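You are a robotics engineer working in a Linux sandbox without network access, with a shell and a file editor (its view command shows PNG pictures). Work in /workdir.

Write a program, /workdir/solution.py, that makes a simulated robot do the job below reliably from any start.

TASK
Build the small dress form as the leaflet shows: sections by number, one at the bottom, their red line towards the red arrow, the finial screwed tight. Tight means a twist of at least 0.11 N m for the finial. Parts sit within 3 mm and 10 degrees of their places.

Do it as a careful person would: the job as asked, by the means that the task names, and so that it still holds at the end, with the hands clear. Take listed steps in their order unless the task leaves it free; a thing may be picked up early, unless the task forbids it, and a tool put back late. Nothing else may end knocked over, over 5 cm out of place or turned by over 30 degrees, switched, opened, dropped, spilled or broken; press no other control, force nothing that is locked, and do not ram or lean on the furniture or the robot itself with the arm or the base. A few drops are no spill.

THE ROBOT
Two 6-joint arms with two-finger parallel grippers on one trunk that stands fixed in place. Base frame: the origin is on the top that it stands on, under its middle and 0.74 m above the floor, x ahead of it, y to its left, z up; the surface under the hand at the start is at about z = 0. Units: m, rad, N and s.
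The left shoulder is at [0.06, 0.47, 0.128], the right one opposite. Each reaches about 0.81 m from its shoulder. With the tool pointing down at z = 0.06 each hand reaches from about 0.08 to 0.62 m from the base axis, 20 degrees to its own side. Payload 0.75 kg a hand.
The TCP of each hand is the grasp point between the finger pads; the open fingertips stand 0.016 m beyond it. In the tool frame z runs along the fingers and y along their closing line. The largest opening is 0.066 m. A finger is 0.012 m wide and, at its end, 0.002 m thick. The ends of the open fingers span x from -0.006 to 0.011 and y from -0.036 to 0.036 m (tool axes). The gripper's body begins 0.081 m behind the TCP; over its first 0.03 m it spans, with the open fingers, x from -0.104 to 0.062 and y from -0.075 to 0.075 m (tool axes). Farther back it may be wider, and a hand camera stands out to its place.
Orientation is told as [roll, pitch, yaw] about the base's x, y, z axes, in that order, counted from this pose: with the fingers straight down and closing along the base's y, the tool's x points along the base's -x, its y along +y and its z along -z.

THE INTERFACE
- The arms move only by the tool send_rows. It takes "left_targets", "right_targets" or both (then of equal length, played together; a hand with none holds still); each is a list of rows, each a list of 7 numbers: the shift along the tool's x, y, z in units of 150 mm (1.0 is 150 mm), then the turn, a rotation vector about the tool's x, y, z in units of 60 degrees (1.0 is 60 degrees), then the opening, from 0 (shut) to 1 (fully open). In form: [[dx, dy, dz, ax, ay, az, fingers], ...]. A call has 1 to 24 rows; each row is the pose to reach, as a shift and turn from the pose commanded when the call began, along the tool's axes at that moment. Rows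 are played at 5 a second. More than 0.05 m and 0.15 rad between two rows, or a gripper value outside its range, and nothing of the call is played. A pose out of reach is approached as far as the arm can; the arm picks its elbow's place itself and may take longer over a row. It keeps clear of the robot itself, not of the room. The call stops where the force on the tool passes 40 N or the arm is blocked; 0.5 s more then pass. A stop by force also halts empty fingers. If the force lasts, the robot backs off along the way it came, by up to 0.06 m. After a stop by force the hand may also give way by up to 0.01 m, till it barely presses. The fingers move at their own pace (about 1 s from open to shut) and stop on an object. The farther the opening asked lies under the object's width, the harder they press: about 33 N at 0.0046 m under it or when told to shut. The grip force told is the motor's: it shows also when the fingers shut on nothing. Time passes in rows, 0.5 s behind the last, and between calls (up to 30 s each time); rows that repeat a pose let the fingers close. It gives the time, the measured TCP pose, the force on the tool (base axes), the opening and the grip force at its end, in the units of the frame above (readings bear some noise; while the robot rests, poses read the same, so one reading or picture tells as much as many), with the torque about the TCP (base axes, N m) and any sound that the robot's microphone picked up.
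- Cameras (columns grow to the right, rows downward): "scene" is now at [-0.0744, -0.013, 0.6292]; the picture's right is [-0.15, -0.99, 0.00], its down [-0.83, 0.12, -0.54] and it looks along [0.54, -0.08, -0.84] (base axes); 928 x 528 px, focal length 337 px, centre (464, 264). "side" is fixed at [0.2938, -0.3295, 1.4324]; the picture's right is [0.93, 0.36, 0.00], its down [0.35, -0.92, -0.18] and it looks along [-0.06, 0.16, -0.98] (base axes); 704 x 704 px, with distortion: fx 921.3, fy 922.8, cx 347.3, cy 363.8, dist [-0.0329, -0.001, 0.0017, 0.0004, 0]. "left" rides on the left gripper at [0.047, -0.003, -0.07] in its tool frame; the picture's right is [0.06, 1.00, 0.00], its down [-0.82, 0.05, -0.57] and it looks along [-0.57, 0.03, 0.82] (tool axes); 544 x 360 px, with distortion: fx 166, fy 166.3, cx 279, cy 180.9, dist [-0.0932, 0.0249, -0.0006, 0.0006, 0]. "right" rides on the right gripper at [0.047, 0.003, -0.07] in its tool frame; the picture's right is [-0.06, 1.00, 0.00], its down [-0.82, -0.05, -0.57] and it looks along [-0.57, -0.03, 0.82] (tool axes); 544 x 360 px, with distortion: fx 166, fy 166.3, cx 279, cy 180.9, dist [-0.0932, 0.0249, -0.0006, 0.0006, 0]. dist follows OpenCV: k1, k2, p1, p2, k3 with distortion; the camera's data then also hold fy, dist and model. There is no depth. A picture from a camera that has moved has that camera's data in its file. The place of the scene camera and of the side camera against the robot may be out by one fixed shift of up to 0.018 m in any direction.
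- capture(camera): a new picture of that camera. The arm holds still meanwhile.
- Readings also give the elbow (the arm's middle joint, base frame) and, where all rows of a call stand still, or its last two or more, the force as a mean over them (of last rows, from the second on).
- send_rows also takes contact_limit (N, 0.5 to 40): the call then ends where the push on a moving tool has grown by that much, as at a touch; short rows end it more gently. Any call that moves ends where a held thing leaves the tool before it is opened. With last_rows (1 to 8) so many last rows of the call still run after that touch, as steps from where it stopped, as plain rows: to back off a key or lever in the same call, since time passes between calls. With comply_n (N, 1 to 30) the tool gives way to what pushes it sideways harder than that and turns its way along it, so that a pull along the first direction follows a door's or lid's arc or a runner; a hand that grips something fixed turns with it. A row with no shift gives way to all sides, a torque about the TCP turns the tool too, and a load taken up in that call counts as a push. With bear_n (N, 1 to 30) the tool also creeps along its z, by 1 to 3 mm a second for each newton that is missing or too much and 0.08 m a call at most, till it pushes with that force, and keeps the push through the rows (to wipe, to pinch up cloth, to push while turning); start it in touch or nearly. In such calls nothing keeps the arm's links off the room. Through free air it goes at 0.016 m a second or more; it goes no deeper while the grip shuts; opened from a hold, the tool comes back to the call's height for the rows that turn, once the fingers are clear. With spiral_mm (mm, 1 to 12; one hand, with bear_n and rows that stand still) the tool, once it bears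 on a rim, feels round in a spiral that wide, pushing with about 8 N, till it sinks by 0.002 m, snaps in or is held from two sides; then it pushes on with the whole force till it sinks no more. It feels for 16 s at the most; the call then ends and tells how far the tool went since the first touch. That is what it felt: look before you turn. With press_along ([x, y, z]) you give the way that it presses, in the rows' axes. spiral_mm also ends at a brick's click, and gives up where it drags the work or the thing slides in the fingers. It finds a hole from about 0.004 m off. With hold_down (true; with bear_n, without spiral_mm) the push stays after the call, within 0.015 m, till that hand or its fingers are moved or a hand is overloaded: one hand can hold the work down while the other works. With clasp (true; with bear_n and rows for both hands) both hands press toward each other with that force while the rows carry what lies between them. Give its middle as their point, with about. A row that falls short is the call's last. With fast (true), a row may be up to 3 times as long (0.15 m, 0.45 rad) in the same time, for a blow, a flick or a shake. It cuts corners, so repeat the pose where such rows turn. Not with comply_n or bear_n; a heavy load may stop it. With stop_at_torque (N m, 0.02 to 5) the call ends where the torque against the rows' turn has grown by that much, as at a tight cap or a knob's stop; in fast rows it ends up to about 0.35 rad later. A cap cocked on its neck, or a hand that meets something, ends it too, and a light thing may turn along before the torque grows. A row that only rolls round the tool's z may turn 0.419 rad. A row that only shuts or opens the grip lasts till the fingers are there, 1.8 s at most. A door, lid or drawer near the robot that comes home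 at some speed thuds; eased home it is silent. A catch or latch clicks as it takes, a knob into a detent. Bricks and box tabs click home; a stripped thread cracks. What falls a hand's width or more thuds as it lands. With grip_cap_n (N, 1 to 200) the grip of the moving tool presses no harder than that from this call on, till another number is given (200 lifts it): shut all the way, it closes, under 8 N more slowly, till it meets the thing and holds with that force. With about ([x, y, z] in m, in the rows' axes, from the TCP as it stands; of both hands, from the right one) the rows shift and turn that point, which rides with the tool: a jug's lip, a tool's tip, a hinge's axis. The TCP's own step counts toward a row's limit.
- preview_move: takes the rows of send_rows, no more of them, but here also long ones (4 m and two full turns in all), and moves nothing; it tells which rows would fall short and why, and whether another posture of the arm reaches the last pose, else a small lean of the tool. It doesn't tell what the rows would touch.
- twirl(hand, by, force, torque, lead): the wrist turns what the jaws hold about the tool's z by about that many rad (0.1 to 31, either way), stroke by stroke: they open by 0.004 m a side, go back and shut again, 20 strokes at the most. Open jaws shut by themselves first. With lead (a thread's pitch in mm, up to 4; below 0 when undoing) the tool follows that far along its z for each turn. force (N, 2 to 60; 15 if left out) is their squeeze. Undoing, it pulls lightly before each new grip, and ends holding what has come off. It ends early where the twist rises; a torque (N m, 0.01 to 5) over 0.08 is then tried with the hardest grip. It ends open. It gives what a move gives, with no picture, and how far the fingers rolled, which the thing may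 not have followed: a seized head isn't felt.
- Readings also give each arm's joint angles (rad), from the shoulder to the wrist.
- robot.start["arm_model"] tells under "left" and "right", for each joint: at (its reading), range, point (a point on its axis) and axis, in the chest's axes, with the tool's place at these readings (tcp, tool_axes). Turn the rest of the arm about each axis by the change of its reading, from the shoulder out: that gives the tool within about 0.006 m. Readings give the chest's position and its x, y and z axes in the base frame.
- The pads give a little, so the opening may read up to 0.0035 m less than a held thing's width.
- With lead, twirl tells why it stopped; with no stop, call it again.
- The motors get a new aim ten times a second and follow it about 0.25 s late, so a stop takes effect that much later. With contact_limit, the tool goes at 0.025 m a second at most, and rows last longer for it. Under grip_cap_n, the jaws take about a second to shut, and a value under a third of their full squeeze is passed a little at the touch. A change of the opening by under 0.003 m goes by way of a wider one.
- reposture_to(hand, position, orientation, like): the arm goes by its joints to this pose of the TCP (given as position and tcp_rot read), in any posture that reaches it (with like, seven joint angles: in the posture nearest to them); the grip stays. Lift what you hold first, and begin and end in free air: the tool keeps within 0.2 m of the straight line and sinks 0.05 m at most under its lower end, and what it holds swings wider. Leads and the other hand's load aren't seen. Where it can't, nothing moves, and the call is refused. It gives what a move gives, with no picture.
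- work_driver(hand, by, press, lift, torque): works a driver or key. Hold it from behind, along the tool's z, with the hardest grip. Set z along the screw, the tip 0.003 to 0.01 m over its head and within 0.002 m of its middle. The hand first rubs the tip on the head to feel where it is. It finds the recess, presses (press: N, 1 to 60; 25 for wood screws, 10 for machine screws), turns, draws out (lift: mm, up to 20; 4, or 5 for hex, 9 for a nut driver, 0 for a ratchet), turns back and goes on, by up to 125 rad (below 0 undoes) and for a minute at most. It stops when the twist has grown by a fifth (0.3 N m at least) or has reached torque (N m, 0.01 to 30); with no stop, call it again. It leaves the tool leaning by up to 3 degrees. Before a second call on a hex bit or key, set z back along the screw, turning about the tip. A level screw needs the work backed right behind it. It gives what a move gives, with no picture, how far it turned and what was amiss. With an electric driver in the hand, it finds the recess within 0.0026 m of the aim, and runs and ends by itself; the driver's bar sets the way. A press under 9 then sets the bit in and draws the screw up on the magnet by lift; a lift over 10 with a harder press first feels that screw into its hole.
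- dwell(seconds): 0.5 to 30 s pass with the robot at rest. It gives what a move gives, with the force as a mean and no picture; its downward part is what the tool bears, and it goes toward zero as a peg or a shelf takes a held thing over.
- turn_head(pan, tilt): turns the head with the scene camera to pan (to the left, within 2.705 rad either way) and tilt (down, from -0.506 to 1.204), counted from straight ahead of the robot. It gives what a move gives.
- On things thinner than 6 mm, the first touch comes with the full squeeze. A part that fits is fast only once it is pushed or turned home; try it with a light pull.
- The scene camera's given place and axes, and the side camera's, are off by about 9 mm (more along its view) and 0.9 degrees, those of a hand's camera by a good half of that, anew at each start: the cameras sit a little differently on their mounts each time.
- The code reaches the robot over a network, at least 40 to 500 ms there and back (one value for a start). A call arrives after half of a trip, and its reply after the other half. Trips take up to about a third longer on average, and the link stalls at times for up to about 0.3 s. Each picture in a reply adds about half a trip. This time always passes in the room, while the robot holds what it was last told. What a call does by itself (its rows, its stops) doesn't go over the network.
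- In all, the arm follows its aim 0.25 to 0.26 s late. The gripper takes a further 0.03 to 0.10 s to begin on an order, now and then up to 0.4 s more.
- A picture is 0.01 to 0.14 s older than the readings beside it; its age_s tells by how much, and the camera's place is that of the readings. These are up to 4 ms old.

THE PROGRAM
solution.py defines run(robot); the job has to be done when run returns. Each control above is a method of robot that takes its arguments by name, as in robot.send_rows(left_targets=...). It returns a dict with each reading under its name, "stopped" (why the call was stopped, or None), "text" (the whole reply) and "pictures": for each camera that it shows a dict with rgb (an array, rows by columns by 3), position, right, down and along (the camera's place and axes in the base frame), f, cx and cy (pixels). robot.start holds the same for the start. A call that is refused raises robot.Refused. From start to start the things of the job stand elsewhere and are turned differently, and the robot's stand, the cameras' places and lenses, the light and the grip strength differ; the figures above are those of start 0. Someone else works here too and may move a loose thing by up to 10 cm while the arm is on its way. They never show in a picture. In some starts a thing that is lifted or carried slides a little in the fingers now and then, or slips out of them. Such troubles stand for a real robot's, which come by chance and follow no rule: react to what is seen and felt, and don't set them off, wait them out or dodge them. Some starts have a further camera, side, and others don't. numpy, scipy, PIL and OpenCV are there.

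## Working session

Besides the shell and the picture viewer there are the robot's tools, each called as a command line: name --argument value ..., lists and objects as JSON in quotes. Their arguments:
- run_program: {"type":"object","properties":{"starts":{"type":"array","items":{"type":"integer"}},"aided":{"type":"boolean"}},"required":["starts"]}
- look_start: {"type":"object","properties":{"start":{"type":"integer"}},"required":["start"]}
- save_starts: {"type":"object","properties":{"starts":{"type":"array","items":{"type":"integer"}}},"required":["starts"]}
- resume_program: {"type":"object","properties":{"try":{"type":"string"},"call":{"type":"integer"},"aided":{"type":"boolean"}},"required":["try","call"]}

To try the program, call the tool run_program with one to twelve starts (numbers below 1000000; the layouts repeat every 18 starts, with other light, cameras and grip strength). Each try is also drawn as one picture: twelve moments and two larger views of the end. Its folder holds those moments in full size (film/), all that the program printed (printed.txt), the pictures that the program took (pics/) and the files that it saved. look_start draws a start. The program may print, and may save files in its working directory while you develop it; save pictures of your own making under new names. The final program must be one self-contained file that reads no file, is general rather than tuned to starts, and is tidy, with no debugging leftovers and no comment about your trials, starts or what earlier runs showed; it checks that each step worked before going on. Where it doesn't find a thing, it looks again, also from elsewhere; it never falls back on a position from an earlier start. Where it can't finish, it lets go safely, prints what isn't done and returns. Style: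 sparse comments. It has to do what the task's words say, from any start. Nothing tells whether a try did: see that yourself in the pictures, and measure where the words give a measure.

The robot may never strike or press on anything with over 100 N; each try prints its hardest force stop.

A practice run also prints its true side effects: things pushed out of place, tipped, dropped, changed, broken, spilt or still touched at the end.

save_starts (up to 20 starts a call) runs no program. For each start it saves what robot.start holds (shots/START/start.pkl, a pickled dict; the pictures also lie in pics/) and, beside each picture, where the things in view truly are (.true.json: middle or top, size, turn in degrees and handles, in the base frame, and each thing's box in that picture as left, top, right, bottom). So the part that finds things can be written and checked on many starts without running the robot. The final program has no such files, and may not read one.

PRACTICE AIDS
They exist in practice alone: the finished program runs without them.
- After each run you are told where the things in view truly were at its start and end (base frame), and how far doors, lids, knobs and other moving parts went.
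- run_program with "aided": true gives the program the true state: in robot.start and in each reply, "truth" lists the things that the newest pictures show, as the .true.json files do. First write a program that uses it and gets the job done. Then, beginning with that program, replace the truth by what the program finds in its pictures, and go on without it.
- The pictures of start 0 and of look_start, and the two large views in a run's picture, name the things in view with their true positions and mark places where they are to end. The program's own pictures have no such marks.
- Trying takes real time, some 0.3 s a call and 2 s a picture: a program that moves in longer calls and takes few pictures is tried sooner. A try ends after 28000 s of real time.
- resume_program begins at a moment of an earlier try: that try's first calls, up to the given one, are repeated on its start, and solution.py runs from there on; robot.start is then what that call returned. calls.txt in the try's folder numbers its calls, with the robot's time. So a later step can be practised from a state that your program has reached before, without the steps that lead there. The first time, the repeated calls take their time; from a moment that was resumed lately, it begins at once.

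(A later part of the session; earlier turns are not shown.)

```bash
cd /workdir && cat src/base.py src/dbg.py src/x0.py src/arm.py
```

```text
"""Builds the dress form: pole, spacer, sections one to seven, neck piece, finial.

All places are in the board's frame: origin on the table under the board's middle, x ahead, z up.
The grid on the board calibrates the cameras and, through them, the arms.
"""
import itertools

import cv2
import numpy as np
from scipy import ndimage
from scipy.spatial.transform import Rotation

X, Y, Z = np.eye(3)
DEG = np.pi / 180
DOWN = np.diag([-1.0, 1.0, -1.0])
MAT = 0.009
BOARD = np.array([0.14, 0.43])
GRID = 0.05
MAT_COLOUR = np.array([96.0, 120.0, 97.0])


class Trouble(Exception):
    """A step did not work."""


def rot(vector):
    return Rotation.from_rotvec(vector).as_matrix()


def rotvec(matrix):
    return Rotation.from_matrix(matrix).as_rotvec()


def norm(v):
    return np.linalg.norm(v, axis=-1)


def unit(v):
    return v / np.maximum(norm(v), 1e-12)[..., None]


def dot(a, b):
    return (a * b).sum(-1)


def wrap(value, period=2 * np.pi):
    return (value + period / 2) % period - period / 2


class Pose:
    def __init__(self, p=(0, 0, 0), R=np.eye(3)):
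        self.p, self.R = np.array(p, float), np.array(R, float)

    def __matmul__(self, other):
        return Pose(self(other.p), self.R @ other.R)

    def __call__(self, points):
        return np.asarray(points) @ self.R.T + self.p

    def __add__(self, step):
        """Shifted by three numbers, and turned about its own origin by three more."""
        return Pose(self.p + step[:3], rot(step[3:]) @ self.R if len(step) > 3 else self.R)

    def __sub__(self, other):
        return np.r_[self.p - other.p, rotvec(self.R @ other.R.T)]

    @property
    def inv(self):
        return Pose(-self.p @ self.R, self.R.T)

    @property
    def yaw(self):
        return np.arctan2(self.R[1, 0], self.R[0, 0])

    @property
    def tilt(self):
        return np.arccos(np.clip(self.R[2, 2], -1, 1))


def upright(p, yaw=0.0):
    return Pose(p, rot(Z * yaw))


def tool(p, heading, lean=0.0):
    """A hand pose whose fingers point down, swung towards the heading by the lean."""
    return Pose(p, rot(Z * heading) @ rot(-Y * lean) @ DOWN)


class View:
    """A picture with its camera; the colours are balanced on the green mat."""

    def __init__(self, picture, gains=1.0):
        self.raw = np.asarray(picture['rgb'])[..., :3].astype(np.float32)
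        smooth = cv2.GaussianBlur(self.raw, (0, 0), 1.0)
        green = (np.log(smooth + 8) @ [-1.2, 2, -0.8] > 0.33) & (smooth[..., 1] > 25)
        self.green = cv2.morphologyEx(green.astype(np.uint8), cv2.MORPH_CLOSE, np.ones((5, 5), np.uint8))
        self.gains = MAT_COLOUR / np.median(smooth[green], axis=0) if green.sum() > 12000 else gains
        self.rgb = (self.raw * self.gains).astype(np.float32)
        axes = np.array([picture['right'], picture['down'], picture['along']]).T
        self.told = Pose(picture['position'], rot(rotvec(axes)))
        self.pose = self.told
        self.focal = np.array([picture['f'], picture.get('fy', picture['f'])])
        self.centre = np.array([picture['cx'], picture['cy']]) - 0.5
        self.dist = np.array(picture.get('dist', np.zeros(5)), float)
        self.hidden = np.zeros(self.rgb.shape[:2], bool)

    def distortion(self, x, y):
        k1, k2, p1, p2, k3 = self.dist
        r = np.minimum(x * x + y * y, 6)
        return (1 + r * (k1 + r * (k2 + r * k3)),
                2 * p1 * x * y + p2 * (r + 2 * x * x), p1 * (r + 2 * y * y) + 2 * p2 * x * y)

    def project(self, points):
        q = (points - self.pose.p) @ self.pose.R
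        depth = np.maximum(q[..., 2], 0.1 * norm(q) + 1e-9)
        x, y = q[..., 0] / depth, q[..., 1] / depth
        gain, dx, dy = self.distortion(x, y)
        return np.stack([x * gain + dx, y * gain + dy], -1) * self.focal + self.centre

    def rays(self, pixels):
        """Directions in the camera's axes."""
        u, v = np.moveaxis((pixels - self.centre) / self.focal, -1, 0)
        x, y = u, v
        for _ in range(24):
            gain, dx, dy = self.distortion(x, y)
            x, y = (x + (u - dx) / gain) / 2, (y + (v - dy) / gain) / 2
        return np.stack([x, y, np.ones_like(x)], -1)

    def on_level(self, pixels, height):
        rays = self.rays(np.asarray(pixels, float)) @ self.pose.R.T
        return self.pose.p + rays * ((height - self.pose.p[2]) / np.minimum(rays[..., 2], -1e-3))[..., None]


def grid_points(view):
    """Rays to the mat's lines, the axis that each line fixes, metres per pixel across it, and a weight."""
    mat = cv2.erode(view.green, np.ones((7, 7), np.uint8), borderValue=0)
    gy, gx = np.gradient(cv2.GaussianBlur(np.log(view.rgb.mean(2) + 10), (0, 0), 1.1))
    (xy, xx), yy = np.gradient(gx), np.gradient(gy, axis=0)
    curve = np.hypot((xx - yy) / 2, xy) - (xx + yy) / 2
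    on = (mat > 0) & (curve > 0.008)
    angle = 0.5 * np.arctan2(2 * xy[on], (xx - yy)[on]) + np.pi / 2
    across = np.c_[np.cos(angle), np.sin(angle)]
    offset = across * (0.8 * dot(np.c_[gx[on], gy[on]], across) / curve[on])[:, None]
    pixels = np.argwhere(on)[:, ::-1] + offset
    places = view.on_level(pixels, MAT)
    along = np.abs(view.on_level(pixels + across[:, ::-1] * [1, -1], MAT) - places)[:, :2]
    axis = along.argmin(1)
    scale = np.abs(view.on_level(pixels + across, MAT) - places)[np.arange(len(axis)), axis] + 1e-5
    keep = ((np.abs(offset).max(1, initial=0) < 0.52) & (along.min(1, initial=1) < 0.4 * scale) & (scale < 0.004)
            & (norm(places - view.pose.p) < max(0.5, 1.5 * view.pose.p[2])))
    return view.rays(pixels[keep]), axis[keep], scale[keep], np.minimum(curve[on][keep] / 0.02, 1)


def fit_grid(view, search=0.0):
    """The camera's pose from the mat's grid, with its information matrix, or None."""
    rays, axis, scale, weight = grid_points(view)
    if min(np.sum(axis == 0), np.sum(axis == 1)) < 30:
        return None
    origin = np.array([GRID / 2, 0])
    index = np.arange(len(axis))

    def refine(pose):
        for width in (5, 4, 3, 2, 1.5, 1, 1, 0.7, 0.7):
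            way = rays @ pose.R.T
            way = way * ((MAT - pose.p[2]) / np.minimum(way[:, 2], -1e-3))[:, None]
            miss = wrap((pose.p + way)[index, axis] - origin[axis], GRID) / scale
            normal = np.eye(3)[axis] - np.outer(way[index, axis] / way[:, 2], Z)
            slope = np.c_[normal, np.cross(way, normal)] / scale[:, None]
            trust = weight / (1 + (miss / width) ** 2) ** 2
            information = slope.T @ (slope * trust[:, None])
            pose = pose + np.linalg.solve(information + np.diag([1e4] * 3 + [1e2] * 3), -slope.T @ (trust * miss))
        return weight[np.abs(miss) < 0.8].sum() / weight.sum(), pose, information

    starts = [view.pose]
    if search:
        some = np.argsort(scale)[:len(axis) * 4 // 5:max(1, len(axis) // 400)]
        turns = rot(list(itertools.product(np.arange(-search, search + 1e-6, 2 * DEG), repeat=3))) @ view.pose.R
        way = np.einsum('kij,nj->kni', turns, rays[some])
        run = np.where(axis[some] == 0, way[..., 0], way[..., 1]) / np.maximum(-way[..., 2], 1e-3)
        found = []
        for rise in np.linspace(-0.016, 0.016, 5):
            place = run * (view.pose.p[2] + rise - MAT) + (view.pose.p[:2] - origin)[axis[some]]
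            phase = (np.exp(2j * np.pi / GRID * place) * weight[some]) @ np.eye(2)[axis[some]]
            strength = np.abs(phase).sum(1)
            for k in np.argsort(-strength)[:2]:
                shift = np.r_[-np.angle(phase[k]) * GRID / (2 * np.pi), rise]
                found.append((strength[k], Pose(view.pose.p + shift, turns[k])))
        starts += [pose for _, pose in sorted(found, key=lambda f: -f[0])[:4]]
    share, pose, information = max(map(refine, starts), key=lambda f: f[0])
    pose.p[:2] = view.pose.p[:2] + wrap(pose.p[:2] - view.pose.p[:2], GRID)
    return (pose, information) if share > 0.65 else None


def fit_board(view):
    """As fit_grid, for a camera that may be out by a whole square: the board's outline settles which."""
    fit = fit_grid(view, 8 * DEG)
    if fit is None:
        return None
    guess, view.pose = view.pose, fit[0]
    lit = view.rgb[::3, ::3].max(2) > 60
    places = view.on_level(np.argwhere(lit)[:, ::-1] * 3, MAT)[:, :2]
    green = view.green[::3, ::3][lit] > 0

    def misfit(shift):
        inside = (np.abs(places + shift[:2]) < BOARD).all(1)
        return np.sum(inside != green) + 4 * (norm(fit[0].p + shift - guess.p) / 0.02) ** 2

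    shifts = [np.array([i, j, 0]) * GRID for i in (-1, 0, 1) for j in (-1, 0, 1)]
    return fit[0] + min(shifts, key=misfit), fit[1]


def find_board(view):
    """The rough pose of the robot's base in the board's frame, or None."""
    green = cv2.morphologyEx(view.green, cv2.MORPH_OPEN, np.ones((5, 5), np.uint8))
    labels, count = ndimage.label(cv2.dilate(green, np.ones((25, 25), np.uint8)))
    found = []
    for k in range(1, count + 1):
        places = view.on_level(np.argwhere((labels == k) & (green > 0))[::3, ::-1], MAT)[:, :2]
        middle, size, angle = cv2.minAreaRect(places.astype(np.float32))
        if size[0] > size[1]:
            size, angle = size[::-1], angle + 90
        found.append((norm(np.array(size) - 2 * BOARD), upright([*middle, 0], wrap(angle * DEG, np.pi)).inv))
    error, base = min(found, key=lambda f: f[0], default=(1, None))
    return base if error < 0.12 else None
import pickle, time
LOG = {'views': [], 'moves': []}
TRUTH = {}
CLOCK = [0, 0]
def fmt(d):
    d = np.asarray(d, float)
    return '[' + ' '.join('%.1f' % x for x in d[:3] * 1e3) + (' | ' + ' '.join('%.1f' % x for x in d[3:] / DEG) if len(d) > 3 else '') + ']'
def fp(p):
    return 'None' if p is None else fmt(p.p) + ' yaw %.1f tilt %.1f' % (p.yaw / DEG, p.tilt / DEG)
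def note(*a):
    print('%4d %5.0fs v%d' % (CLOCK[1], CLOCK[0], len(LOG['views'])), *a)
def truth(name):
    k = [n for n in TRUTH if name in n]
    if not k: return None
    t = TRUTH[k[0]]; b = TRUTH['dress form kit board']
    W = upright([*b['centre'][:2], 0], (b['yaw'] + 90) * DEG).inv
    P = W @ upright(t['centre'], t['yaw'] * DEG); P.t = t['tilt']
    return P
def ft(name):
    t = truth(name)
    return '' if t is None else '(true %s yaw %.0f tilt %d)' % (fmt(t.p), t.yaw / DEG, t.t)
class Spy:
    def __init__(s, robot):
        s.r = robot; s.start = robot.start; s.Refused = robot.Refused; s.see(robot.start)
    def see(s, r):
        for t in r.get('truth') or []: TRUTH[t['name']] = t
        if 'clock' in r: CLOCK[0] = r['clock']
    def __getattr__(s, n):
        def f(**k):
            CLOCK[1] += 1
            r = getattr(s.r, n)(**k); s.see(r)
            extra = [l for l in r['text'].split('\n') if not l.startswith(('clock', 'left_', 'right_', 'chest', 'head', 'taken', 'left joints', 'right joints'))]
            if extra: note('   >>', n, {a: b for a, b in k.items() if 'targets' not in a}, ' / '.join(extra))
            return r
        return f
def keep_view(name, view, arm=None, fit=None):
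    d = dict(name=name, call=CLOCK[1], png=cv2.imencode('.png', view.raw.astype(np.uint8))[1], pose=(view.pose.p, view.pose.R), focal=view.focal, centre=view.centre, dist=view.dist, gains=view.gains, truth=dict(TRUTH),
             fit=fit and (fit[0].p, fit[0].R, fit[1]))
    if arm: d.update(read=(arm.read.p, arm.read.R), aim=(arm.aim.p, arm.aim.R), tcp=(arm.pose.p, arm.pose.R), eye=(arm.eye.p, arm.eye.R), mount=(arm.mount.p, arm.mount.R), gap=arm.gap, force=arm.force, torque=arm.torque, base=(arm.base.p, arm.base.R))
    LOG['views'].append(d)
def keep_move(arm, options):
    LOG['moves'].append(dict(name=arm.name, call=CLOCK[1], t=CLOCK[0], read=(arm.read.p, arm.read.R), aim=(arm.aim.p, arm.aim.R), q=arm.joints(arm.read), qa=arm.joints(arm.aim), force=arm.force, torque=arm.torque, gap=arm.gap, options=options))
def state(arm, *a):
    note(arm.name, *a, 'at', fmt(arm.pose.p), 'lag', fmt(arm.read - arm.aim), 'F', arm.force, 'T', arm.torque, 'gap %.1f' % (arm.gap * 1e3))
def dump():
    pickle.dump(LOG, open('log.pkl', 'wb'))
TN = {'pole': 'pole', 'spacer': 'spacer', 'neck piece': 'neck', 'finial': 'finial', **{f'section {k + 1}': n for k, n in enumerate('thigh hip belly waist rib bust shoulder'.split())}}
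def true_pose(part):
    P = truth(TN[part.name])
    return P and P @ Pose([0, -part.hold[1], 0])
def run(robot):
    try: main(Spy(robot))
    finally: dump()
OPEN = 0.066
PAD = Pose([0.0035, 0, 0.008])
DEAD_BAND = np.array([1, 6, 4, 2, 2, 2]) / 1000


class Arm:
    """One arm: its kinematics, its calibration against the board, and its moves."""

    def __init__(self, robot, name, base):
        self.robot, self.name, self.base = robot, name, base
        self.side = 1 if name == 'left' else -1
        model = robot.start['arm_model'][name]
        shoulder, elbow, wrist, tcp = np.array([model['point'][k] for k in (1, 3, 5)] + [model['tcp']])
        self.shoulder = base(shoulder + robot.start['chest position'])
        self.lengths = norm(elbow - shoulder), norm(wrist - elbow), norm(tcp - wrist)
        self.limits = np.array(model['range'])[[0, 1, 3, 4, 5, 6]]
        outward = unit((wrist - shoulder) * [1, 1, 0])
        self.crook = np.arctan2((elbow - shoulder) @ outward, (elbow - shoulder)[2]) - model['at'][1]
        self.take(robot.start)
        self.aim, self.lead = self.read, np.zeros(6)
        self.opening = 1.0
        self.load = self.in_hand = None
        self.mount = self.read.inv @ base @ View(robot.start['pictures'][name]).told
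        self.evidence = np.eye(self.sensitivity(self.read, self.read.p).shape[1])
        self.moments = np.zeros(len(self.evidence))
        self.errors = np.zeros(len(self.evidence))
        self.local = self.read.p, np.zeros(6)
        self.gains = 1.0

    def take(self, reply):
        get = lambda key: np.array(reply[f'{self.name}_{key}'], float)
        self.read = self.base @ Pose(get('position'), Rotation.from_euler('xyz', get('tcp_rot')).as_matrix() @ DOWN)
        self.force, self.torque, self.gap = get('force'), get('torque'), float(get('finger_gap'))
        self.reply = reply

    def chain(self, q):
        """Elbow, wrist, TCP, the forearm's axes and the tool's axes, for one or many joint sets."""
        q = np.asarray(q)
        upper = Rotation.from_euler('ZY', np.stack([q[..., 0], q[..., 1] + self.crook], -1))
        fore = Rotation.from_euler('ZY', np.stack([q[..., 0], q[..., 1] + q[..., 2]], -1))
        hand = fore * Rotation.from_euler('ZYZ', q[..., 3:])
        elbow = self.shoulder + upper.apply(Z * self.lengths[0])
        wrist = elbow + fore.apply(Z * self.lengths[1])
        return elbow, wrist, wrist + hand.apply(Z * self.lengths[2]), fore.as_matrix(), hand.as_matrix()

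    def joints(self, pose):
        a, b, c = self.lengths
        way = pose.p - c * pose.R[:, 2] - self.shoulder
        bend = np.arccos(np.clip((way @ way - a * a - b * b) / (2 * a * b), -1, 1))
        rise = np.arctan2(norm(way[:2]), way[2]) - np.arctan2(b * np.sin(bend), a + b * np.cos(bend))
        heading = np.arctan2(way[1], way[0])
        m = (rot(Z * heading) @ rot(Y * (rise + bend))).T @ pose.R
        return np.array([heading, rise - self.crook, bend + self.crook, np.arctan2(m[1, 2], m[0, 2]),
                         np.arccos(np.clip(m[2, 2], -1, 1)), np.arctan2(m[2, 1], -m[2, 0])])

    def slack(self, pose):
        """How far the joints stay from their ends and from straight, in radians, at a true pose."""
        q = self.joints(self.reading_for(pose))
        return min((q - self.limits[:, 0]).min(), (self.limits[:, 1] - q).min(), q[2] - self.crook - 0.25, q[4] - 0.2)

    def axes(self, q):
        elbow, wrist, _, fore, hand = self.chain(q)
        bend = fore @ rot(Z * q[3])[:, 1]
        return (np.array([self.shoulder, self.shoulder, elbow, wrist, wrist, wrist]),
                np.array([Z, fore[:, 1], fore[:, 1], fore[:, 2], bend, hand[:, 2]]))

    def sensitivity(self, read, point):
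        """How the camera's mount, the base, joint offsets and sag each shift and turn a point of the hand."""
        at, axes = self.axes(self.joints(read))
        jacobian = np.c_[np.cross(axes, point - at), axes].T
        masses = (at[2], 0.9, 2), (at[3], 0.6, 3), ((at[3] + read.p) / 2, 0.7, 5)
        load = sum(dot(np.cross(c - at, -9.8 * m * Z), axes) * (np.arange(6) < n) for c, m, n in masses)
        return np.c_[np.kron(np.diag([0.004, 0.007]), read.R), np.eye(6)[:, :3] * [0.02, 0.02, 0.0005],
                     0.035 * jacobian, 0.004 * (jacobian * load)[:, 1:5]]

    def true_for(self, read):
        place, rest = self.local
        near = np.exp(-(norm(read.p - place) / 0.15) ** 2)
        return read + (self.sensitivity(read, read.p)[:, 6:] @ self.errors[6:] + near * rest)

    def reading_for(self, pose):
        read = pose
        for _ in range(2):
            read = read + (pose - self.true_for(read))
        return read

    @property
    def pose(self):
        return self.true_for(self.read)

    @property
    def eye(self):
        """The camera in the tool's frame."""
        return self.mount + self.errors[:6] * np.repeat([0.004, 0.007], 3)

    def look(self, picture=None, search=2 * DEG):
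        """A view from the hand; where it shows the grid, the calibration learns from it."""
        view = View(picture or self.robot.capture(camera=self.name)['pictures'][self.name], self.gains)
        self.gains = view.gains
        self.local = self.read.p, np.zeros(6)
        view.pose = self.pose @ self.eye
        fit = fit_grid(view, search) if self.moments.any() else fit_board(view)
        view.fitted = fit is not None and (search > 2 * DEG or norm(fit[0].p - view.pose.p) < 0.015)
        if view.fitted:
            blur = np.linalg.inv(fit[1] + np.eye(6))
            play = np.diag([0.0007] * 3 + [0.003] * 3) ** 2
            slope = self.sensitivity(self.read, (self.read @ self.mount).p)
            weighted = slope.T @ np.linalg.inv(blur + play)
            surprise = fit[0] - self.pose @ self.eye
            self.moments += weighted @ (surprise + slope @ self.errors)
            self.evidence += weighted @ slope
            self.errors = np.linalg.solve(self.evidence, self.moments)
            rest = play @ np.linalg.solve(blur + play, fit[0] - self.pose @ self.eye)
            self.local = self.read.p, (self.pose @ self.eye + rest) @ self.eye.inv - self.pose
            note(self.name, 'look', fmt(surprise), 'rest', fmt(rest))  #D
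        view.pose = self.pose @ self.eye
        keep_view(self.name, view, self, fit)  #D
        return view

    def send(self, aims, **options):
        """Plays commanded poses; False where the robot stopped early."""
        for first in range(0, len(aims), 24):
            batch = aims[first:first + 24]
            steps = [self.aim.inv @ aim for aim in batch]
            rows = [[*map(float, np.r_[s.p / 0.15, rotvec(s.R) / (60 * DEG)]), self.opening] for s in steps]
            self.take(self.robot.send_rows(**{f'{self.name}_targets': rows}, **options))
            self.aim = batch[-1]
            keep_move(self, options)  #D
            astray = norm(self.aim.p - self.read.p) > 0.025 or 'out of reach' in self.reply['text']
            if self.reply['stopped'] or astray or 'bear_n' in options:
                self.aim, self.lead = self.read, np.zeros(6)
                return False
        return True

    def follow(self, path, rest=3, **options):
        """Moves through joint sets, the aim leading each joint by its friction's dead band."""
        at = self.joints(self.read)
        offset = wrap(self.joints(self.aim) - at) - self.lead
        aims = []
        for q in path:
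            moves = np.abs(q - at) > 0.0009
            self.lead = np.where(moves, np.sign(q - at) * DEAD_BAND, self.lead)
            at = np.where(moves, q, at)
            aims.append(at + offset + self.lead)
        _, _, places, _, axes = self.chain(aims + aims[-1:] * rest)
        return self.send(list(map(Pose, places, axes)), **options)

    def line(self, *poses, speed=0.1, **options):
        at, path = self.read, []
        for pose in poses:
            step = self.reading_for(pose) - at
            count = int(max(norm(step[:3]) / (0.2 * speed), norm(step[3:]) / 0.1)) + 1
            path += [self.joints(at + step * (k + 1) / count) for k in range(count)]
            at = at + step
        return self.follow(path, **options)

    def settle(self, pose, within=0.001, frame=Pose()):
        """Trims what friction and sag leave over, till a frame of the hand is at the pose."""
        for _ in range(6):
            miss = pose - self.pose @ frame
            if norm(miss[:2]) < within and abs(miss[2]) < 0.0015 and norm(miss[3:]) < 0.7 * DEG:
                break
            worth = np.r_[1, 1, abs(miss[2]) > 0.001, [norm(miss[3:]) > 0.5 * DEG] * 3]
            if not self.line((self.pose @ frame + miss * worth) @ frame.inv):
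                break
        note(self.name, '  settle', _, fmt(self.pose @ frame - pose))  #D

    def sweep(self, route, **options):
        q = np.vstack([np.linspace(a, b, 400) for a, b in zip(route, route[1:])])
        _, _, places, _, axes = self.chain(q)
        turns = norm(rotvec(axes[1:] @ axes[:-1].transpose(0, 2, 1)))
        cost = np.r_[0, np.cumsum(np.maximum(norm(np.diff(places, axis=0)) / 0.035, turns / 0.11))]
        stops = np.linspace(0, cost[-1], int(cost[-1]) + 2)[1:]
        return self.follow(q[np.searchsorted(cost, stops - 1e-9)], **options)

    def grip(self, width, **options):
        self.opening = float(np.clip(width / OPEN, 0, 1))
        self.send([self.aim] * 2, **options)
```

```bash
cd /workdir && cat src/kit.py src/see.py
```

```text
WOOD, CLOTH, BROWN, HOLE, INK, PLAIN = range(6)
DIGITS = {
    1: [(12.8, 4.2), (18, 6.9), (18, -6.9), (12.5, -6.9), (22.8, -6.9)],
    2: [(12.7, 3.6), (14.2, 5.9), (17.2, 6.4), (20.2, 5.4), (20.9, 2.9), (18.7, -0.6), (14.7, -3.6), (12.7, -7),
        (22.2, -7)],
    3: [(12.8, 4.4), (17.1, 6.6), (20.8, 4.7), (19.8, 1.2), (15.8, 0.2), (20.3, -1), (21.1, -4.3), (17.3, -6.6),
        (12.5, -4.3)],
    4: [(23.8, -3.4), (12.5, -3.4), (20.3, 7.3), (20.3, -7.5)],
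    5: [(21.6, 6.5), (13.8, 6.5), (13.3, 0.2), (17.8, 1.4), (21.1, -0.8), (20.8, -4.8), (17.1, -6.5), (12.8, -4.3)],
    6: [(21.7, 4.5), (18.3, 6.6), (14.5, 4.2), (13.7, -1.8), (15.5, -6), (19, -6.6), (21.7, -3.8), (20.8, 0.2),
        (18, 1), (14.5, -0.8)],
    7: [(8.2, 2.4), (14.2, 2.4), (10.5, -2.6)],
}


def trace(corners, count):
    """Evenly spaced points along a line of corners, with their tangents."""
    corners = np.array(corners, float)
    gone = np.r_[0, np.cumsum(norm(np.diff(corners, axis=0)))]
    at = (np.arange(count) + 0.5) * gone[-1] / count
    index = np.searchsorted(gone, at) - 1
    tangents = unit(np.diff(corners, axis=0))[index]
    return corners[index] + tangents * (at - gone[index])[:, None], tangents


class Part:
    """A piece of the kit, with its origin half way up its hole and its red line towards -y.

    Its rings are (height, half length, back, front) or (height, radius), in mm.
    """

    def __init__(self, name, side, rings, digit=None, bore=0, hold=13):
        self.name, self.side, self.digit, self.bore = name, side, digit, bore / 1000
        self.rings = np.array([ring + ring[-1:] * (4 - len(ring)) for ring in rings]) / 1000
        self.height = self.rings[-1, 0]
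        self.reach, back, front = self.rings[:, 1:].max(0)
        self.width = back + front
        self.hold = np.array([0, (back - front) / 2, hold / 1000 - self.height / 2])
        angle = np.linspace(0, 2 * np.pi, 48, endpoint=False)
        self.circle = np.c_[np.cos(angle), np.sin(angle), 0 * angle]
        x, y, _ = self.circle.T / np.linalg.norm(self.circle, 2.4 if digit else 2, axis=1)
        self.mesh = np.array([np.c_[x * half, y * np.where(y > 0, back, front), 0 * x + z - self.height / 2]
                              for z, half, back, front in self.rings])
        self.cloud = self.mesh[[0, len(rings) // 2, -1], ::4].reshape(-1, 3)
        self.pose = None

    def outline(self, eye):
        """Points on the edges that the eye sees, their tangents, and what lies inside them."""
        mesh, top = self.mesh, Z * self.height / 2
        around = unit(np.roll(mesh, -1, 1) - np.roll(mesh, 1, 1))
        up = np.diff(mesh, axis=0)
        facing = dot(np.cross(around[1:] + around[:-1], up), eye - mesh[1:]) > 0
        seen = np.vstack([np.full(48, eye[2] < -top[2]), facing, np.full(48, eye[2] > top[2])])
        rims = seen[1:] != seen[:-1]
        flanks = facing & ~(np.roll(facing, 1, 1) & np.roll(facing, -1, 1))
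        groups = [(*trace([p, p + step], int(norm(step) / self.reach * 7) + 1), 0 * top, self.side)
                  for p, step in zip(mesh[:-1][flanks], up[flanks])]
        if eye[2] > top[2] and self.digit:
            rims[-1] = False
            square = [top + [x * 0.006, y * 0.006, 0] for x, y in ((1, 1), (-1, 1), (-1, -1), (1, -1), (1, 1))]
            digit = [top + [x / 1000, y / 1000, 0] for x, y in DIGITS[self.digit]]
            groups += [(mesh[-1], around[-1], top, WOOD), (*trace(square, 24), top, HOLE), (*trace(digit, 30), top, INK)]
        if abs(eye[2]) > top[2] + 0.2 * norm(eye) and not self.digit:
            end, centre = (-1, top) if eye[2] > 0 else (0, -top)
            groups.append((mesh[end][~rims[end]], around[end][~rims[end]], centre, PLAIN))
            groups += [(self.circle[::2] * self.bore / 2 + centre, around[0, ::2], centre, HOLE)] * bool(self.bore)
        groups.append((mesh[rims], around[rims], 0 * top, self.side))
        return (np.vstack([points for points, *_ in groups]),
                np.vstack([t * np.sign(dot(np.cross(t, p - inner), eye - p))[:, None] for p, t, inner, _ in groups]),
                np.concatenate([np.full(len(points), kind) for points, *_, kind in groups]))


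def kit():
    """The parts in the leaflet's order."""
    faces = FACES
    sections = [Part(f'section {k}', CLOTH, [(0, *faces[k - 1]), *MIDS[k], (22, *faces[k])], k) for k in range(1, 8)]
    return [Part('pole', PLAIN, [(0, 5), (247, 5)], hold=58),
            Part('spacer', BROWN, [(0, 15), (8, 13.5), (32, 13.5), (40, 15)], bore=16, hold=22), *sections,
            Part('neck piece', CLOTH, [(0, 13.5), (18, 12.5)], bore=15, hold=12),
            Part('finial', BROWN, [(0, 13), (8, 11), (14, 13), (19, 13.5), (24, 12.5), (29, 9), (32, 3)], hold=19)]
FACES = [(40, 28, 25), (42.5, 30.5, 26.7), (39, 26, 25.7), (31, 20, 22), (33, 20.7, 23.5), (38.5, 24, 33.2), (42.5, 25, 26), (17.7, 16, 14.5)]
MIDS = {k: [] for k in range(8)}; MIDS[7] = [(8, 45, 24, 24), (15, 36, 20, 20)]
def sample(image, pixels):
    pixels = np.asarray(pixels, np.float32)
    values = cv2.remap(image, pixels.reshape(-1, pixels.shape[-2], 2), None, cv2.INTER_CUBIC)
    return np.maximum(values, 0).reshape(pixels.shape[:-1] + image.shape[2:])


def ramp(value, low, high):
    return np.clip((value - low) / (high - low), 0, 1)


def contrast(a, b):
    """From 0 to 1, how much two colours differ."""
    change = np.log((a + 40) / (b + 40))
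    size = norm(2.5 * change - 1.5 * change.mean(-1, keepdims=True))
    return size / (size + 0.3)


def likeness(colours):
    """How much the colours are like the wood, the cloth and the brown of the parts."""
    r, g, b = np.moveaxis(np.log(colours + 8), -1, 0)
    red, warm = colours[..., 0], r - b
    return np.array([ramp(warm, 0.42, 0.56) * ramp(red, 60, 100) * ramp(r - g, 0.5, 0.36),
                     ramp(warm, 0.37, 0.3) * ramp(r - g, -0.1, -0.03) * ramp(warm + red / 1200, 0.1, 0.18),
                     np.maximum(ramp(warm, 0.2, 0.45) * ramp(red, 110, 80), ramp(warm - 1.55 * (g - b), 0.04, 0.08))])


def evidence(view, pose, outline, reach, count):
    """How much an edge of the right kind shows at shifts of up to reach metres across each point of an outline."""
    points, tangents, kinds = outline(pose.inv(view.pose.p))
    pixels = view.project(pose(points))
    across = unit(view.project(pose(points + 1e-4 * tangents)) - pixels)[:, ::-1] * [1, -1]
    zoom = view.focal[0] / np.median(norm(pose(points) - view.pose.p))
    shifts = np.linspace(-reach, reach, count) * zoom
    deep = max(1.7, 0.0025 * zoom)
    far_in, near_in, on, near_out, far_out = [sample(view.rgb, pixels[:, None] + across[:, None] * (shifts + k)[:, None])
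                                              for k in (-deep, -0.9, 0, 0.9, deep)]
    table = contrast(near_in, near_out)
    for kind in set(kinds):
        mine = kinds == kind
        inside, outside = far_in[mine], far_out[mine]
        if kind <= BROWN:
            table[mine] *= (0.25 + 0.75 * likeness(inside)[kind]) * (1 - 0.6 * likeness(outside)[kind])
        elif kind == HOLE:
            table[mine] *= near_in[mine, :, 0] < near_out[mine, :, 0]
        elif kind == INK:
            darker = np.log((np.sqrt(inside * outside)[..., 0] + 20) / (on[mine, :, 0] + 20))
            table[mine] = darker / (np.abs(darker) + 0.25)
    return table * (np.minimum(far_in, far_out).sum(-1) > 0), points, across / (shifts[1] - shifts[0])


def fit_edges(sights, pose, spread, scopes=(1.0, 0.4)):
    """Moves a model till its edges lie on those of the pictures; gives how well it fits, and the pose.

    A sight is a view and the function that gives the model's outline.
    """
    random = np.random.default_rng(0)
    first, spread = pose, np.array(spread, float)
    for scope in scopes:
        tables, slopes = [], []
        for view, outline in sights:
            table, points, across = evidence(view, pose, outline, scope * (0.004 + 2.5 * spread[:3].max()), 101)
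            shifted = np.array([view.project((pose + step / 100)(points)) for step in np.diag(spread)])
            slopes.append(100 * dot(shifted - view.project(pose(points)), across))
            tables.append(table)
        table, slope = np.vstack(tables), np.hstack(slopes)
        table[:, [0, -1]] = 0
        moved = (pose - first) / np.maximum(spread, 1e-3)
        middle, cover = np.zeros(6), np.eye(6) * scope ** 2
        for _ in range(16):
            steps = random.multivariate_normal(middle, cover, 400)
            fits = table[np.arange(len(table)), np.clip(steps @ slope + 50.5, 0, 100).astype(int)].mean(1)
            fits -= 0.002 * norm(steps + moved) ** 2
            best = steps[np.argsort(-fits)[:24]]
            middle, cover = best.mean(0), 0.2 * cover + 0.8 * (best - middle).T @ (best - middle) / len(best)
        pose = pose + middle * spread
    return fits.max(), pose


def pole_edges(low, high, end=False):
    """The outline of a stretch of the pole; heights count from its lower end, which is the origin."""
    def outline(eye):
        corners = [np.array([x, y, 0]) for x in (-0.005, 0.005) for y in (-0.005, 0.005)]
        corners.sort(key=lambda c: np.cross(eye, c)[2] / dot(eye[:2] - c[:2], eye[:2]))
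        lines = [trace([c + Z * low, c + Z * high], 40) for c in (corners[0], corners[-1])]
        if end:
            lines.append(trace([corners[0] + 0.0015 * Z, corners[-1] + 0.0015 * Z], 12))
        points, tangents = map(np.vstack, zip(*lines))
        return points, tangents, np.full(len(points), PLAIN)
    return outline


def spots(view, part):
    """Places, on a level through the part, where a picture may show a part of its sort."""
    level = 0.031 if part.digit else 0.02
    places = np.stack(np.meshgrid(np.arange(-0.36, 0.4, 0.002), np.arange(-0.7, 0.7, 0.002), [level]), -1)[:, :, 0]
    colours = sample(view.rgb, view.project(places))
    blur = lambda image, size: cv2.GaussianBlur(image.astype(np.float32), (0, 0), size)
    if part.digit:
        red = colours[..., 0] + 10
        strength = 2.5 * (1 - blur(red, 1.6) / cv2.morphologyEx(red, cv2.MORPH_CLOSE, np.ones((9, 9))))
        strength *= blur(likeness(colours)[WOOD], 5)
    else:
        like = likeness(colours)[part.side] * ramp(np.log((colours[..., 0] + 8) / (colours[..., 1] + 8)), 0.8, 0.6)
        strength = 2 * (blur(like, 4) - blur(like, 12))
    peaks = (strength == ndimage.maximum_filter(strength, 21)) & (strength > 0.35)
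    peaks &= norm(places - view.pose.p) < 3 * view.pose.p[2] + 0.1
    return places[peaks][np.argsort(-strength[peaks])[:12]]


def rests(part, axes, eye, spot):
    """The ways in which a part seen at a spot may rest: on the board, on the table, or across the edge."""
    mark = Z * part.height / 2 * bool(part.digit)
    points = part.mesh.reshape(-1, 3) @ axes.T
    depth = -points[:, 2].min()
    axis = np.argmax(np.abs(spot[:2]) - BOARD)
    out = np.eye(3)[axis] * np.sign(spot[axis])
    extent = (points[points[:, 2] < 0.002 - depth] @ out).max()
    slope = MAT / max(extent + max(spot @ out - BOARD[axis], 0.004), 0.015)
    for height, tilt, least, most in ((MAT, 0, -1, 0.005), (0, 0, extent - 0.005, 1),
                                      (slope * extent, np.arctan(slope), -0.005, extent + 0.003)):
        rest = Pose(Z * (height + depth), rot(np.cross(Z, out) * tilt) @ axes)
        rest += eye + (spot - eye) * (rest(mark) - eye)[2] / (spot - eye)[2] - rest(mark)
        if least < rest.p @ out - BOARD[axis] < most:
            yield rest


def match(views, part, spot):
    """The best fit of a part at a spot of the first view, as (quality, pose)."""
    if part.digit:
        turns = rot(np.outer(np.arange(0, 360, 15) * DEG, Z))
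    else:
        turns = [np.eye(3), *rot(np.outer(np.arange(0, 180 if part.bore else 360, 30) * DEG, Z)) @ rot(Y * np.pi / 2)]
    poses = [rest for axes in turns for rest in rests(part, axes, views[0].pose.p, spot)]
    poses.sort(key=lambda pose: -sum(evidence(view, pose, part.outline, 0.002, 5)[0].max(1).mean() for view in views))
    chosen = [pose for pose in poses if pose.tilt < 0.8][:3] + [pose for pose in poses if pose.tilt > 0.8][:4]
    return max((refit(views, part, pose, 0.004) for pose in chosen), key=lambda fit: fit[0], default=(0, None))


def refit(views, part, pose, doubt):
    loose = abs(wrap(pose.tilt, np.pi / 2)) > 3 * DEG
    spread = [doubt, doubt] + ([0.0015, 0.07, 0.07] if loose else [0.0004, 0.008, 0.008]) + [doubt * 40]
    return fit_edges([(view, part.outline) for view in views], pose, spread)


def find_parts(view, parts):
    """The parts that a picture shows, as {part: (quality, pose)}."""
    places, fits, found = {}, [], {}
    for part in parts:
        sort = bool(part.digit), part.side
        if sort not in places:
            places[sort] = spots(view, part)
        fits += [(*match([view], part, spot), part) for spot in places[sort]]
    LOG['fits'] = [(q, p.p, p.R, part.name) for q, p, part in fits if p]  #D
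    for quality, pose, part in sorted(fits, key=lambda fit: -fit[0]):
        if quality > 0.2 and part not in found and all(
                norm(pose.p - other.p) > 0.4 * (part.width + rival.width) for rival, (_, other) in found.items()):
            found[part] = quality, pose
    return found
```

```bash
cd /workdir && cat src/plan.py src/job.py
```

```text
def block(*spans):
    return np.array(list(itertools.product(*[np.linspace(a, b, int((b - a) / 18) + 2) for a, b in spans]))) / 1000


HAND = np.vstack([block((-20, 20), (-75, 75), (-110, -81)), block((35, 62), (-14, 14), (-100, -73)),
                  block((-105, -88), (-21, 21), (-130, -96)), block((-80, -30), (-21, 21), (-140, -105)),
                  block((-35, 35), (-40, 40), (-190, -120))])
FINGER = np.array([(x, y, z) for z in range(16, -80, -12) for y in (0, 7 - z / 4)
                   for x in (-5 + z / 6, 13 - z / 3.5)]) / 1000


def post(a, b, radius, top):
    """An obstacle: all that lies within a radius of a level segment and below a top."""
    return [*a[:2], *b[:2], radius, top]


def distance(points, posts):
    """From each point to the nearest obstacle."""
    least = np.full(points.shape[:-1], 1.0)
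    for ax, ay, bx, by, radius, top in posts:
        x, y, u, v = points[..., 0] - ax, points[..., 1] - ay, bx - ax, by - ay
        share = np.clip((x * u + y * v) / (u * u + v * v + 1e-9), 0, 1)
        least = np.minimum(least, np.maximum(np.hypot(x - share * u, y - share * v) - radius, points[..., 2] - top))
    return least


def footprint(part, pose):
    points = pose(part.cloud)
    middle = points.mean(0)
    axes = np.linalg.svd((points - middle)[:, :2], full_matrices=False)[2]
    long, short = np.abs((points - middle)[:, :2] @ axes.T).max(0)
    half = axes[0] * max(long - short, 0)
    return post(middle[:2] - half, middle[:2] + half, short + 0.002, points[:, 2].max())


def floor(points):
    return np.where((np.abs(points[..., :2]) < BOARD).all(-1), MAT, 0.0)


def clearance(arm, q, posts, gap=OPEN, carried=None, ground=0.01):
    """The room around the arm for each joint set; the table counts as farther off by ground."""
    elbow, wrist, tcp, _, axes = arm.chain(np.atleast_2d(q))
    finger = FINGER + Y * gap / 2
    cloud = np.vstack([HAND, finger, finger * [1, -1, 1]] + ([] if carried is None else [carried]))
    points = np.einsum('kij,nj->kni', axes, cloud) + tcp[:, None]
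    links = np.concatenate([np.linspace(elbow, wrist, 10, axis=1), (elbow + arm.shoulder)[:, None] / 2], 1)
    return np.min([distance(points, posts).min(1), (points[..., 2] - floor(points)).min(1) + ground,
                   distance(links, posts).min(1) - 0.04,
                   distance(points, [post(arm.shoulder, arm.shoulder, 0.05, 0.16)]).min(1)], axis=0)


def passable(arm, poses, posts, gap=OPEN):
    """The least room along a row of nearby poses; below zero where the joints cannot follow it."""
    if min(map(arm.slack, poses)) < 0.03:
        return -1.0
    q = np.array([arm.joints(pose) for pose in poses])
    return clearance(arm, q, posts, gap).min() if np.abs(np.diff(q, axis=0)).max(initial=0) < 1.5 else -1.0


def route(arm, goal, posts):
    """Joint sets that lead to a true pose with room to spare."""
    start, end = arm.joints(arm.pose), arm.joints(goal)
    carried = arm.load and arm.in_hand(arm.load.cloud)
    room = lambda q: clearance(arm, q, posts, arm.gap, carried, 0.0)
    first, last = room([start, end])
    pace = np.array([0.4, 0.4, 0.35, 0.15, 0.2, 0.1])

    def lifted(pose, rise, pull):
        return arm.joints(pose + (Z * rise + (arm.shoulder - pose.p) * [pull, pull, 0]))

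    def shortfall(stops):
        q = np.vstack([np.linspace(a, b, int(norm((b - a) * pace) / 0.015) + 2) for a, b in zip(stops, stops[1:])])
        gone = np.r_[0, np.cumsum(norm(np.diff(q, axis=0) * pace))]
        wanted = np.minimum(np.minimum(first + 0.1 * gone, last + 0.1 * (gone[-1] - gone)) - 0.003, 0.025)
        return (wanted - room(q)).max()

    random = np.random.default_rng(0)
    routes = [[start, end]]
    for _ in range(150):
        a, b = [lifted(pose, random.uniform(0, 0.2), random.uniform(-0.1, 0.5)) for pose in (arm.pose, goal)]
        between = a + (b - a) * random.uniform(0, 1, 6)
        stops = [[a], [b], [a, b], [between], [a, between, b]][random.integers(5)]
        if all((q > arm.limits[:, 0] + 0.15).all() and (q < arm.limits[:, 1] - 0.15).all()
               and q[2] > arm.crook + 0.35 and q[4] > 0.3 for q in stops):
            routes.append([start, *stops, end])
    best = 0.015, None
    for stops in sorted(routes, key=lambda stops: norm(np.diff(stops, axis=0) * pace).sum()):
        best = min(best, (shortfall(stops), stops), key=lambda b: b[0])
        if best[0] <= 0:
            break
    if best[0] > 0: note('route shortfall', best[0], first, last)  #D
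    if best[1] is None:
        raise Trouble(f'there is no free way for the {arm.name} arm')
    shifts = np.linspace(arm.joints(arm.read) - start, arm.joints(arm.reading_for(goal)) - end, len(best[1]))
    return best[1] + shifts
def grasp(part, turn, lean):
    """A hand pose in the part's frame."""
    return tool(part.hold, turn, lean) @ PAD.inv


def raised(pose, rise):
    return pose + Z * rise


class Job:
    def __init__(self, robot):
        self.robot = robot
        self.parts = kit()
        self.pole = self.parts[0]
        self.built = []
        self.arms = []

    def posts(self, arm, without=()):
        """All that this arm must keep clear of."""
        base, socket = arm.base.p, self.socket.p
        found = [post(socket, socket, 0.068, 0.025), post(socket, socket, 0.022, socket[2]),
                 post(self.holder, self.holder, 0.03, 0.044), post(base - 0.1 * X, base - 0.04 * X, 0.05, 0.7)]
        found += [post([0.24 + 0.05 * k, -0.23], [0.24 + 0.05 * k, 0.27], 0.07, 0.08 + 0.1 * k) for k in range(3)]
        found += [footprint(part, part.pose) for part in self.parts
                  if part.pose and part is not arm.load and part not in without]
        return found + [post(other.shoulder, other.pose.p, 0.08, 0.7) for other in self.arms if other is not arm]

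    def go(self, arm, pose, **options):
        if not arm.sweep(route(arm, pose, self.posts(arm)), **options):
            raise Trouble(f'the {arm.name} arm was stopped on its way')

    def park(self, arm):
        home = tool((arm.shoulder + [0.25, 0.03 * arm.side, 0]) * [1, 1, 0] + 0.24 * Z, 0)
        if norm(arm.pose.p - home.p) > 0.05:
            self.go(arm, home, rest=0)

    def calibrate(self, arm):
        for x, y, z, heading, lean in ((-0.03, 0.32, 0.13, -70, 0), (-0.05, 0.3, 0.13, 90, 0), (-0.03, 0.3, 0.13, 180, 0),
                                       (-0.07, 0.2, 0.12, 90, 45), (-0.07, 0.03, 0.12, 90, 40), (-0.07, 0.05, 0.27, 90, 40)):
            self.go(arm, tool([x, y * arm.side, z], -arm.side * heading * DEG, lean * DEG))
            arm.look(search=6 * DEG)

    def begin(self):
        self.robot.turn_head(pan=0.0, tilt=1.1)
        view = View(self.robot.capture(camera='scene')['pictures']['scene'])
        base = find_board(view)
        view.pose = base @ view.told
        self.head = view.pose = fit_board(view)[0]
        keep_view('scene', view)  #D
        self.socket, self.holder = upright([-0.05, 0, 0.043], -90 * DEG), np.array([0.07, 0.16, 0.044])
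        self.pole.pose = upright([0.07, 0.16, MAT + self.pole.height / 2], -90 * DEG)
        self.pole.hold = Z * (0.058 - self.pole.height / 2)
        self.arms = [Arm(self.robot, name, base) for name in ('left', 'right')]
        for arm in self.arms:
            arm.look(self.robot.start['pictures'][arm.name], search=6 * DEG)
        for arm in self.arms:
            self.park(arm)
        self.survey()
        for arm in self.arms[::-1]:
            self.use(arm)
            self.calibrate(arm)

    def use(self, arm):
        for other in self.arms:
            if other is not arm:
                self.park(other)

    def scene(self):
        view = View(self.robot.capture(camera='scene')['pictures']['scene'])
        view.pose = self.head
        fit = fit_grid(view)
        if fit:
            self.head = view.pose = fit[0]
        keep_view('scene', view)  #D
        return view

    def survey(self):
        self.scene()
        for part in self.parts[1:]:
            if part not in self.built:
                part.pose = true_pose(part)

    def inspect(self, arm, part):
        arm.look()
        LOG['views'][-1]['what'] = ('inspect', part.name)  #D
        part.pose = true_pose(part)

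    def seat(self, part):
        """Where a part belongs."""
        below = self.parts[1:self.parts.index(part)]
        rise = -0.023 if part is self.pole else sum(p.height for p in below)
        return raised(self.socket, rise + part.height / 2)

    def fitting_grasps(self, arm, part):
        """The grasps with which this arm can bring the part down the pole, the most upright first."""
        seat = self.seat(part)
        rise = 0.04 if part is self.pole else self.seat(self.pole).p[2] + (self.pole.height + part.height) / 2 + 0.02 - seat.p[2]
        posts = self.posts(arm, self.parts)[:-1] + [post(seat.p, seat.p, 0.007, 0.267)] * (part is not self.pole)
        for lean in (24, 30, 36, 46, 56) if part is not self.pole else (56,):
            hand = grasp(part, (1 - arm.side) * 90 * DEG, lean * DEG)
            if passable(arm, [raised(seat @ hand, r) for r in np.linspace(0, rise, 6)], posts) > 0.012:
                yield hand, lean * DEG
                return

    def can_pick(self, arm, part, hand):
        return passable(arm, [hand, raised(hand, 0.025), raised(hand, 0.05)], self.posts(arm, [part])[:-1]) > 0.004

    def plans(self, part):
        """Ways to take the part up, as (arm, hand pose in the part's frame, where to set it down first or None)."""
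        pose = part.pose
        level = pose.tilt < 4 * DEG
        turns = (0, 180) if part.digit or not level else range(0, 360, 90 if part is self.pole else 20)
        for arm in sorted(self.arms, key=lambda arm: norm(arm.shoulder - pose.p)):
            for final, lean in self.fitting_grasps(arm, part):
                best = (self.socket @ final).R
                hands = [grasp(part, turn * DEG, lean) for turn in turns] if not part.digit else [final]
                for hand in sorted(hands, key=lambda hand: norm(rotvec((pose @ hand).R @ best.T))):
                    if level and self.can_pick(arm, part, pose @ hand):
                        yield arm, hand, None
                posts = self.posts(arm, [part])[:-1]
                spots = [upright([x, y * arm.side, MAT + part.height / 2], self.socket.yaw + turn * DEG)
                         for x in np.arange(-0.09, 0.1, 0.03) for y in np.arange(-0.06, 0.37, 0.03) for turn in range(-60, 61, 20)]
                spots = [spot for spot in spots if distance(spot(part.cloud), posts).min() > 0.015]
                spots.sort(key=lambda spot: norm((spot - (self.socket + Y * arm.side * 0.12)) * [1, 1, 0, 0, 0, 0.1]))
                spots = (spot for spot in spots if self.can_pick(arm, part, spot @ final))
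                spots = list(itertools.islice(spots, 12))
                for slant in (0, 15, -15, 30, -34, 45, -45, 56):
                    for turn in sorted(turns, key=lambda turn: abs(arm.joints(pose @ grasp(part, turn * DEG, slant * DEG))[5])):
                        hand = grasp(part, turn * DEG, slant * DEG)
                        if self.can_pick(arm, part, pose @ hand):
                            for spot in spots:
                                if not part.digit:
                                    spot = spot @ upright(np.zeros(3), (1 - arm.side) * 90 * DEG - turn * DEG)
                                if self.can_pick(arm, part, spot @ hand):
                                    yield arm, hand, spot
                                    break

    def fetch(self, part):
        for _ in range(8):
            t0 = time.time()  #D
            arm, hand, spot = next(self.plans(part))
            note('plan', part.name, fp(part.pose), arm.name, 'lean %.0f' % (180 - hand.tilt / DEG), 'spot', fp(spot), '%.1fs' % (time.time() - t0))  #D
            self.use(arm)
            before = part.pose
            if part is self.pole:
                self.go(arm, before @ hand + Y * 0.05)
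            else:
                self.go(arm, raised(before @ hand, 0.05))
            self.inspect(arm, part)
            if not part.digit:
                part.pose = Pose(part.pose.p, rot(np.cross(before.R[:, 2], part.pose.R[:, 2])) @ before.R)
            if norm((part.pose - before) * [1, 1, 1, 0.05, 0.05, 0.05]) > 0.012:
                continue
            target = part.pose @ hand
            if part is self.pole:
                arm.line(target + Y * 0.02, target, speed=0.05)
            else:
                arm.line(raised(target, 0.03), raised(target, 0.002), speed=0.06)
            arm.settle(target)
            arm.grip(0)
            arm.load, arm.in_hand = part, hand.inv
            state(arm, 'gripped')  #D
            arm.line(raised(arm.pose, 0.05), speed=0.06, rest=0)
            if spot is None:
                return arm
            self.go(arm, raised(spot @ hand, 0.04), rest=0)
            arm.line(spot @ hand, speed=0.05)
            state(arm, 'set down', fmt(arm.pose - spot @ hand))  #D
            arm.grip(OPEN)
            arm.load, part.pose = None, spot
            arm.line(raised(spot @ hand, 0.05), rest=0)
        raise Trouble('no grip')

    def plant(self):
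        part = self.pole
        arm = self.fetch(part)
        end = arm.in_hand @ Pose(-Z * part.height / 2)
        self.go(arm, raised(self.socket, 0.035) @ end.inv, rest=0)
        arm.line(raised(self.socket, 0.02) @ end.inv)
        for attempt in range(4):
            own, scene = arm.look(), self.scene()
            sights = [(own, pole_edges(0.003, 0.045, True)), (scene, pole_edges(0.003, 0.045)), (scene, pole_edges(0.08, 0.23))]
            seen, quality = fit_edges(sights, arm.pose @ end, [0.002, 0.003, 0.003, 0.005, 0.02, 0])
            note('pole end', fmt(seen - self.socket), 'moved', fmt(seen - arm.pose @ end), quality, ft('pole'))
            end = arm.pose.inv @ seen
            arm.line(raised(self.socket, 0.005) @ end.inv, speed=0.03)
            arm.settle(raised(self.socket, 0.003), 0.0005, end)
            arm.line(raised(self.socket, -0.008) @ end.inv, speed=0.015)
            state(arm, 'probe', fmt(arm.pose @ end - self.socket))
            if (arm.pose @ end - self.socket)[2] < -0.004:
                break
            arm.line(raised(self.socket, 0.02) @ end.inv)
        for z in (-0.016, -0.022, -0.026, -0.030):
            arm.line(raised(self.socket, z) @ end.inv, speed=0.015)
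            state(arm, 'push', fmt(arm.pose @ end - self.socket))
        arm.line(raised(arm.pose, 0.003))
        state(arm, 'ease', fmt(arm.pose @ end - self.socket))
        self.leave(arm, part)

    def leave(self, arm, part):
        arm.grip(OPEN)
        state(arm, 'opened')
        arm.load, part.pose = None, self.seat(part)
        self.built.append(part)
        arm.line(arm.pose + (Y * arm.side * 0.075 + Z * 0.02), speed=0.08)
        arm.look(); LOG['views'][-1]['what'] = ('placed', part.name)
        note('PLACED', part.name, ft(TN[part.name]), fmt(true_pose(part) - part.pose), 'pole', ft('pole'))

    def fit(self, part):
        if part is self.pole:
            return self.plant()
        arm = self.fetch(part)
        final, lean = next(self.fitting_grasps(arm, part))
        seat = self.seat(part)
        rise = 0.267 + part.height / 2 - seat.p[2]
        self.go(arm, raised(seat @ final, rise + 0.02) + Y * arm.side * 0.06)
        arm.look(); LOG['views'][-1]['what'] = ('beside', part.name)
        self.scene(); LOG['views'][-1]['what'] = ('beside', part.name)
        arm.line(raised(seat @ final, rise + 0.015), raised(seat @ final, rise + 0.007), speed=0.06)
        for k in range(3):
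            arm.look(); LOG['views'][-1]['what'] = ('above', part.name)
            if k == 0:
                self.scene(); LOG['views'][-1]['what'] = ('above', part.name)
            P = true_pose(part)
            note('in hand', fmt(P - arm.pose @ final.inv), ft(TN[part.name]), 'pole', ft('pole'), 'gap', arm.gap)
            tip = seat.p + (truth('pole').p - seat.p) * 2
            miss = (tip - P.p) * [1, 1, 0]
            if norm(miss) < 0.0015:
                break
            arm.settle(arm.pose + miss, 0.0007)
        at = arm.pose
        if part is self.parts[-1]:
            return self.screw(arm, part, final)
        arm.line(raised(at, -0.02), speed=0.02)
        state(arm, 'probe', fmt(arm.pose - raised(at, -0.02)))
        if arm.pose.p[2] > at.p[2] - 0.014:
            arm.look(); self.scene()
            raise Trouble('blocked')
        end = seat @ final
        end.p[:2] = at.p[:2]
        arm.line(raised(end, min(0.015, arm.pose.p[2] - end.p[2])), speed=0.05, rest=0)
        state(arm, 'low', fmt(arm.pose - end))
        arm.line(raised(end, -0.003), speed=0.02)
        state(arm, 'seated', fmt(arm.pose - seat @ final))
        self.leave(arm, part)

    def screw(self, arm, part, final):
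        arm.look(); self.scene()


def main(robot):
    job = Job(robot)
    job.begin()
    for part in job.parts:
        job.fit(part)
```

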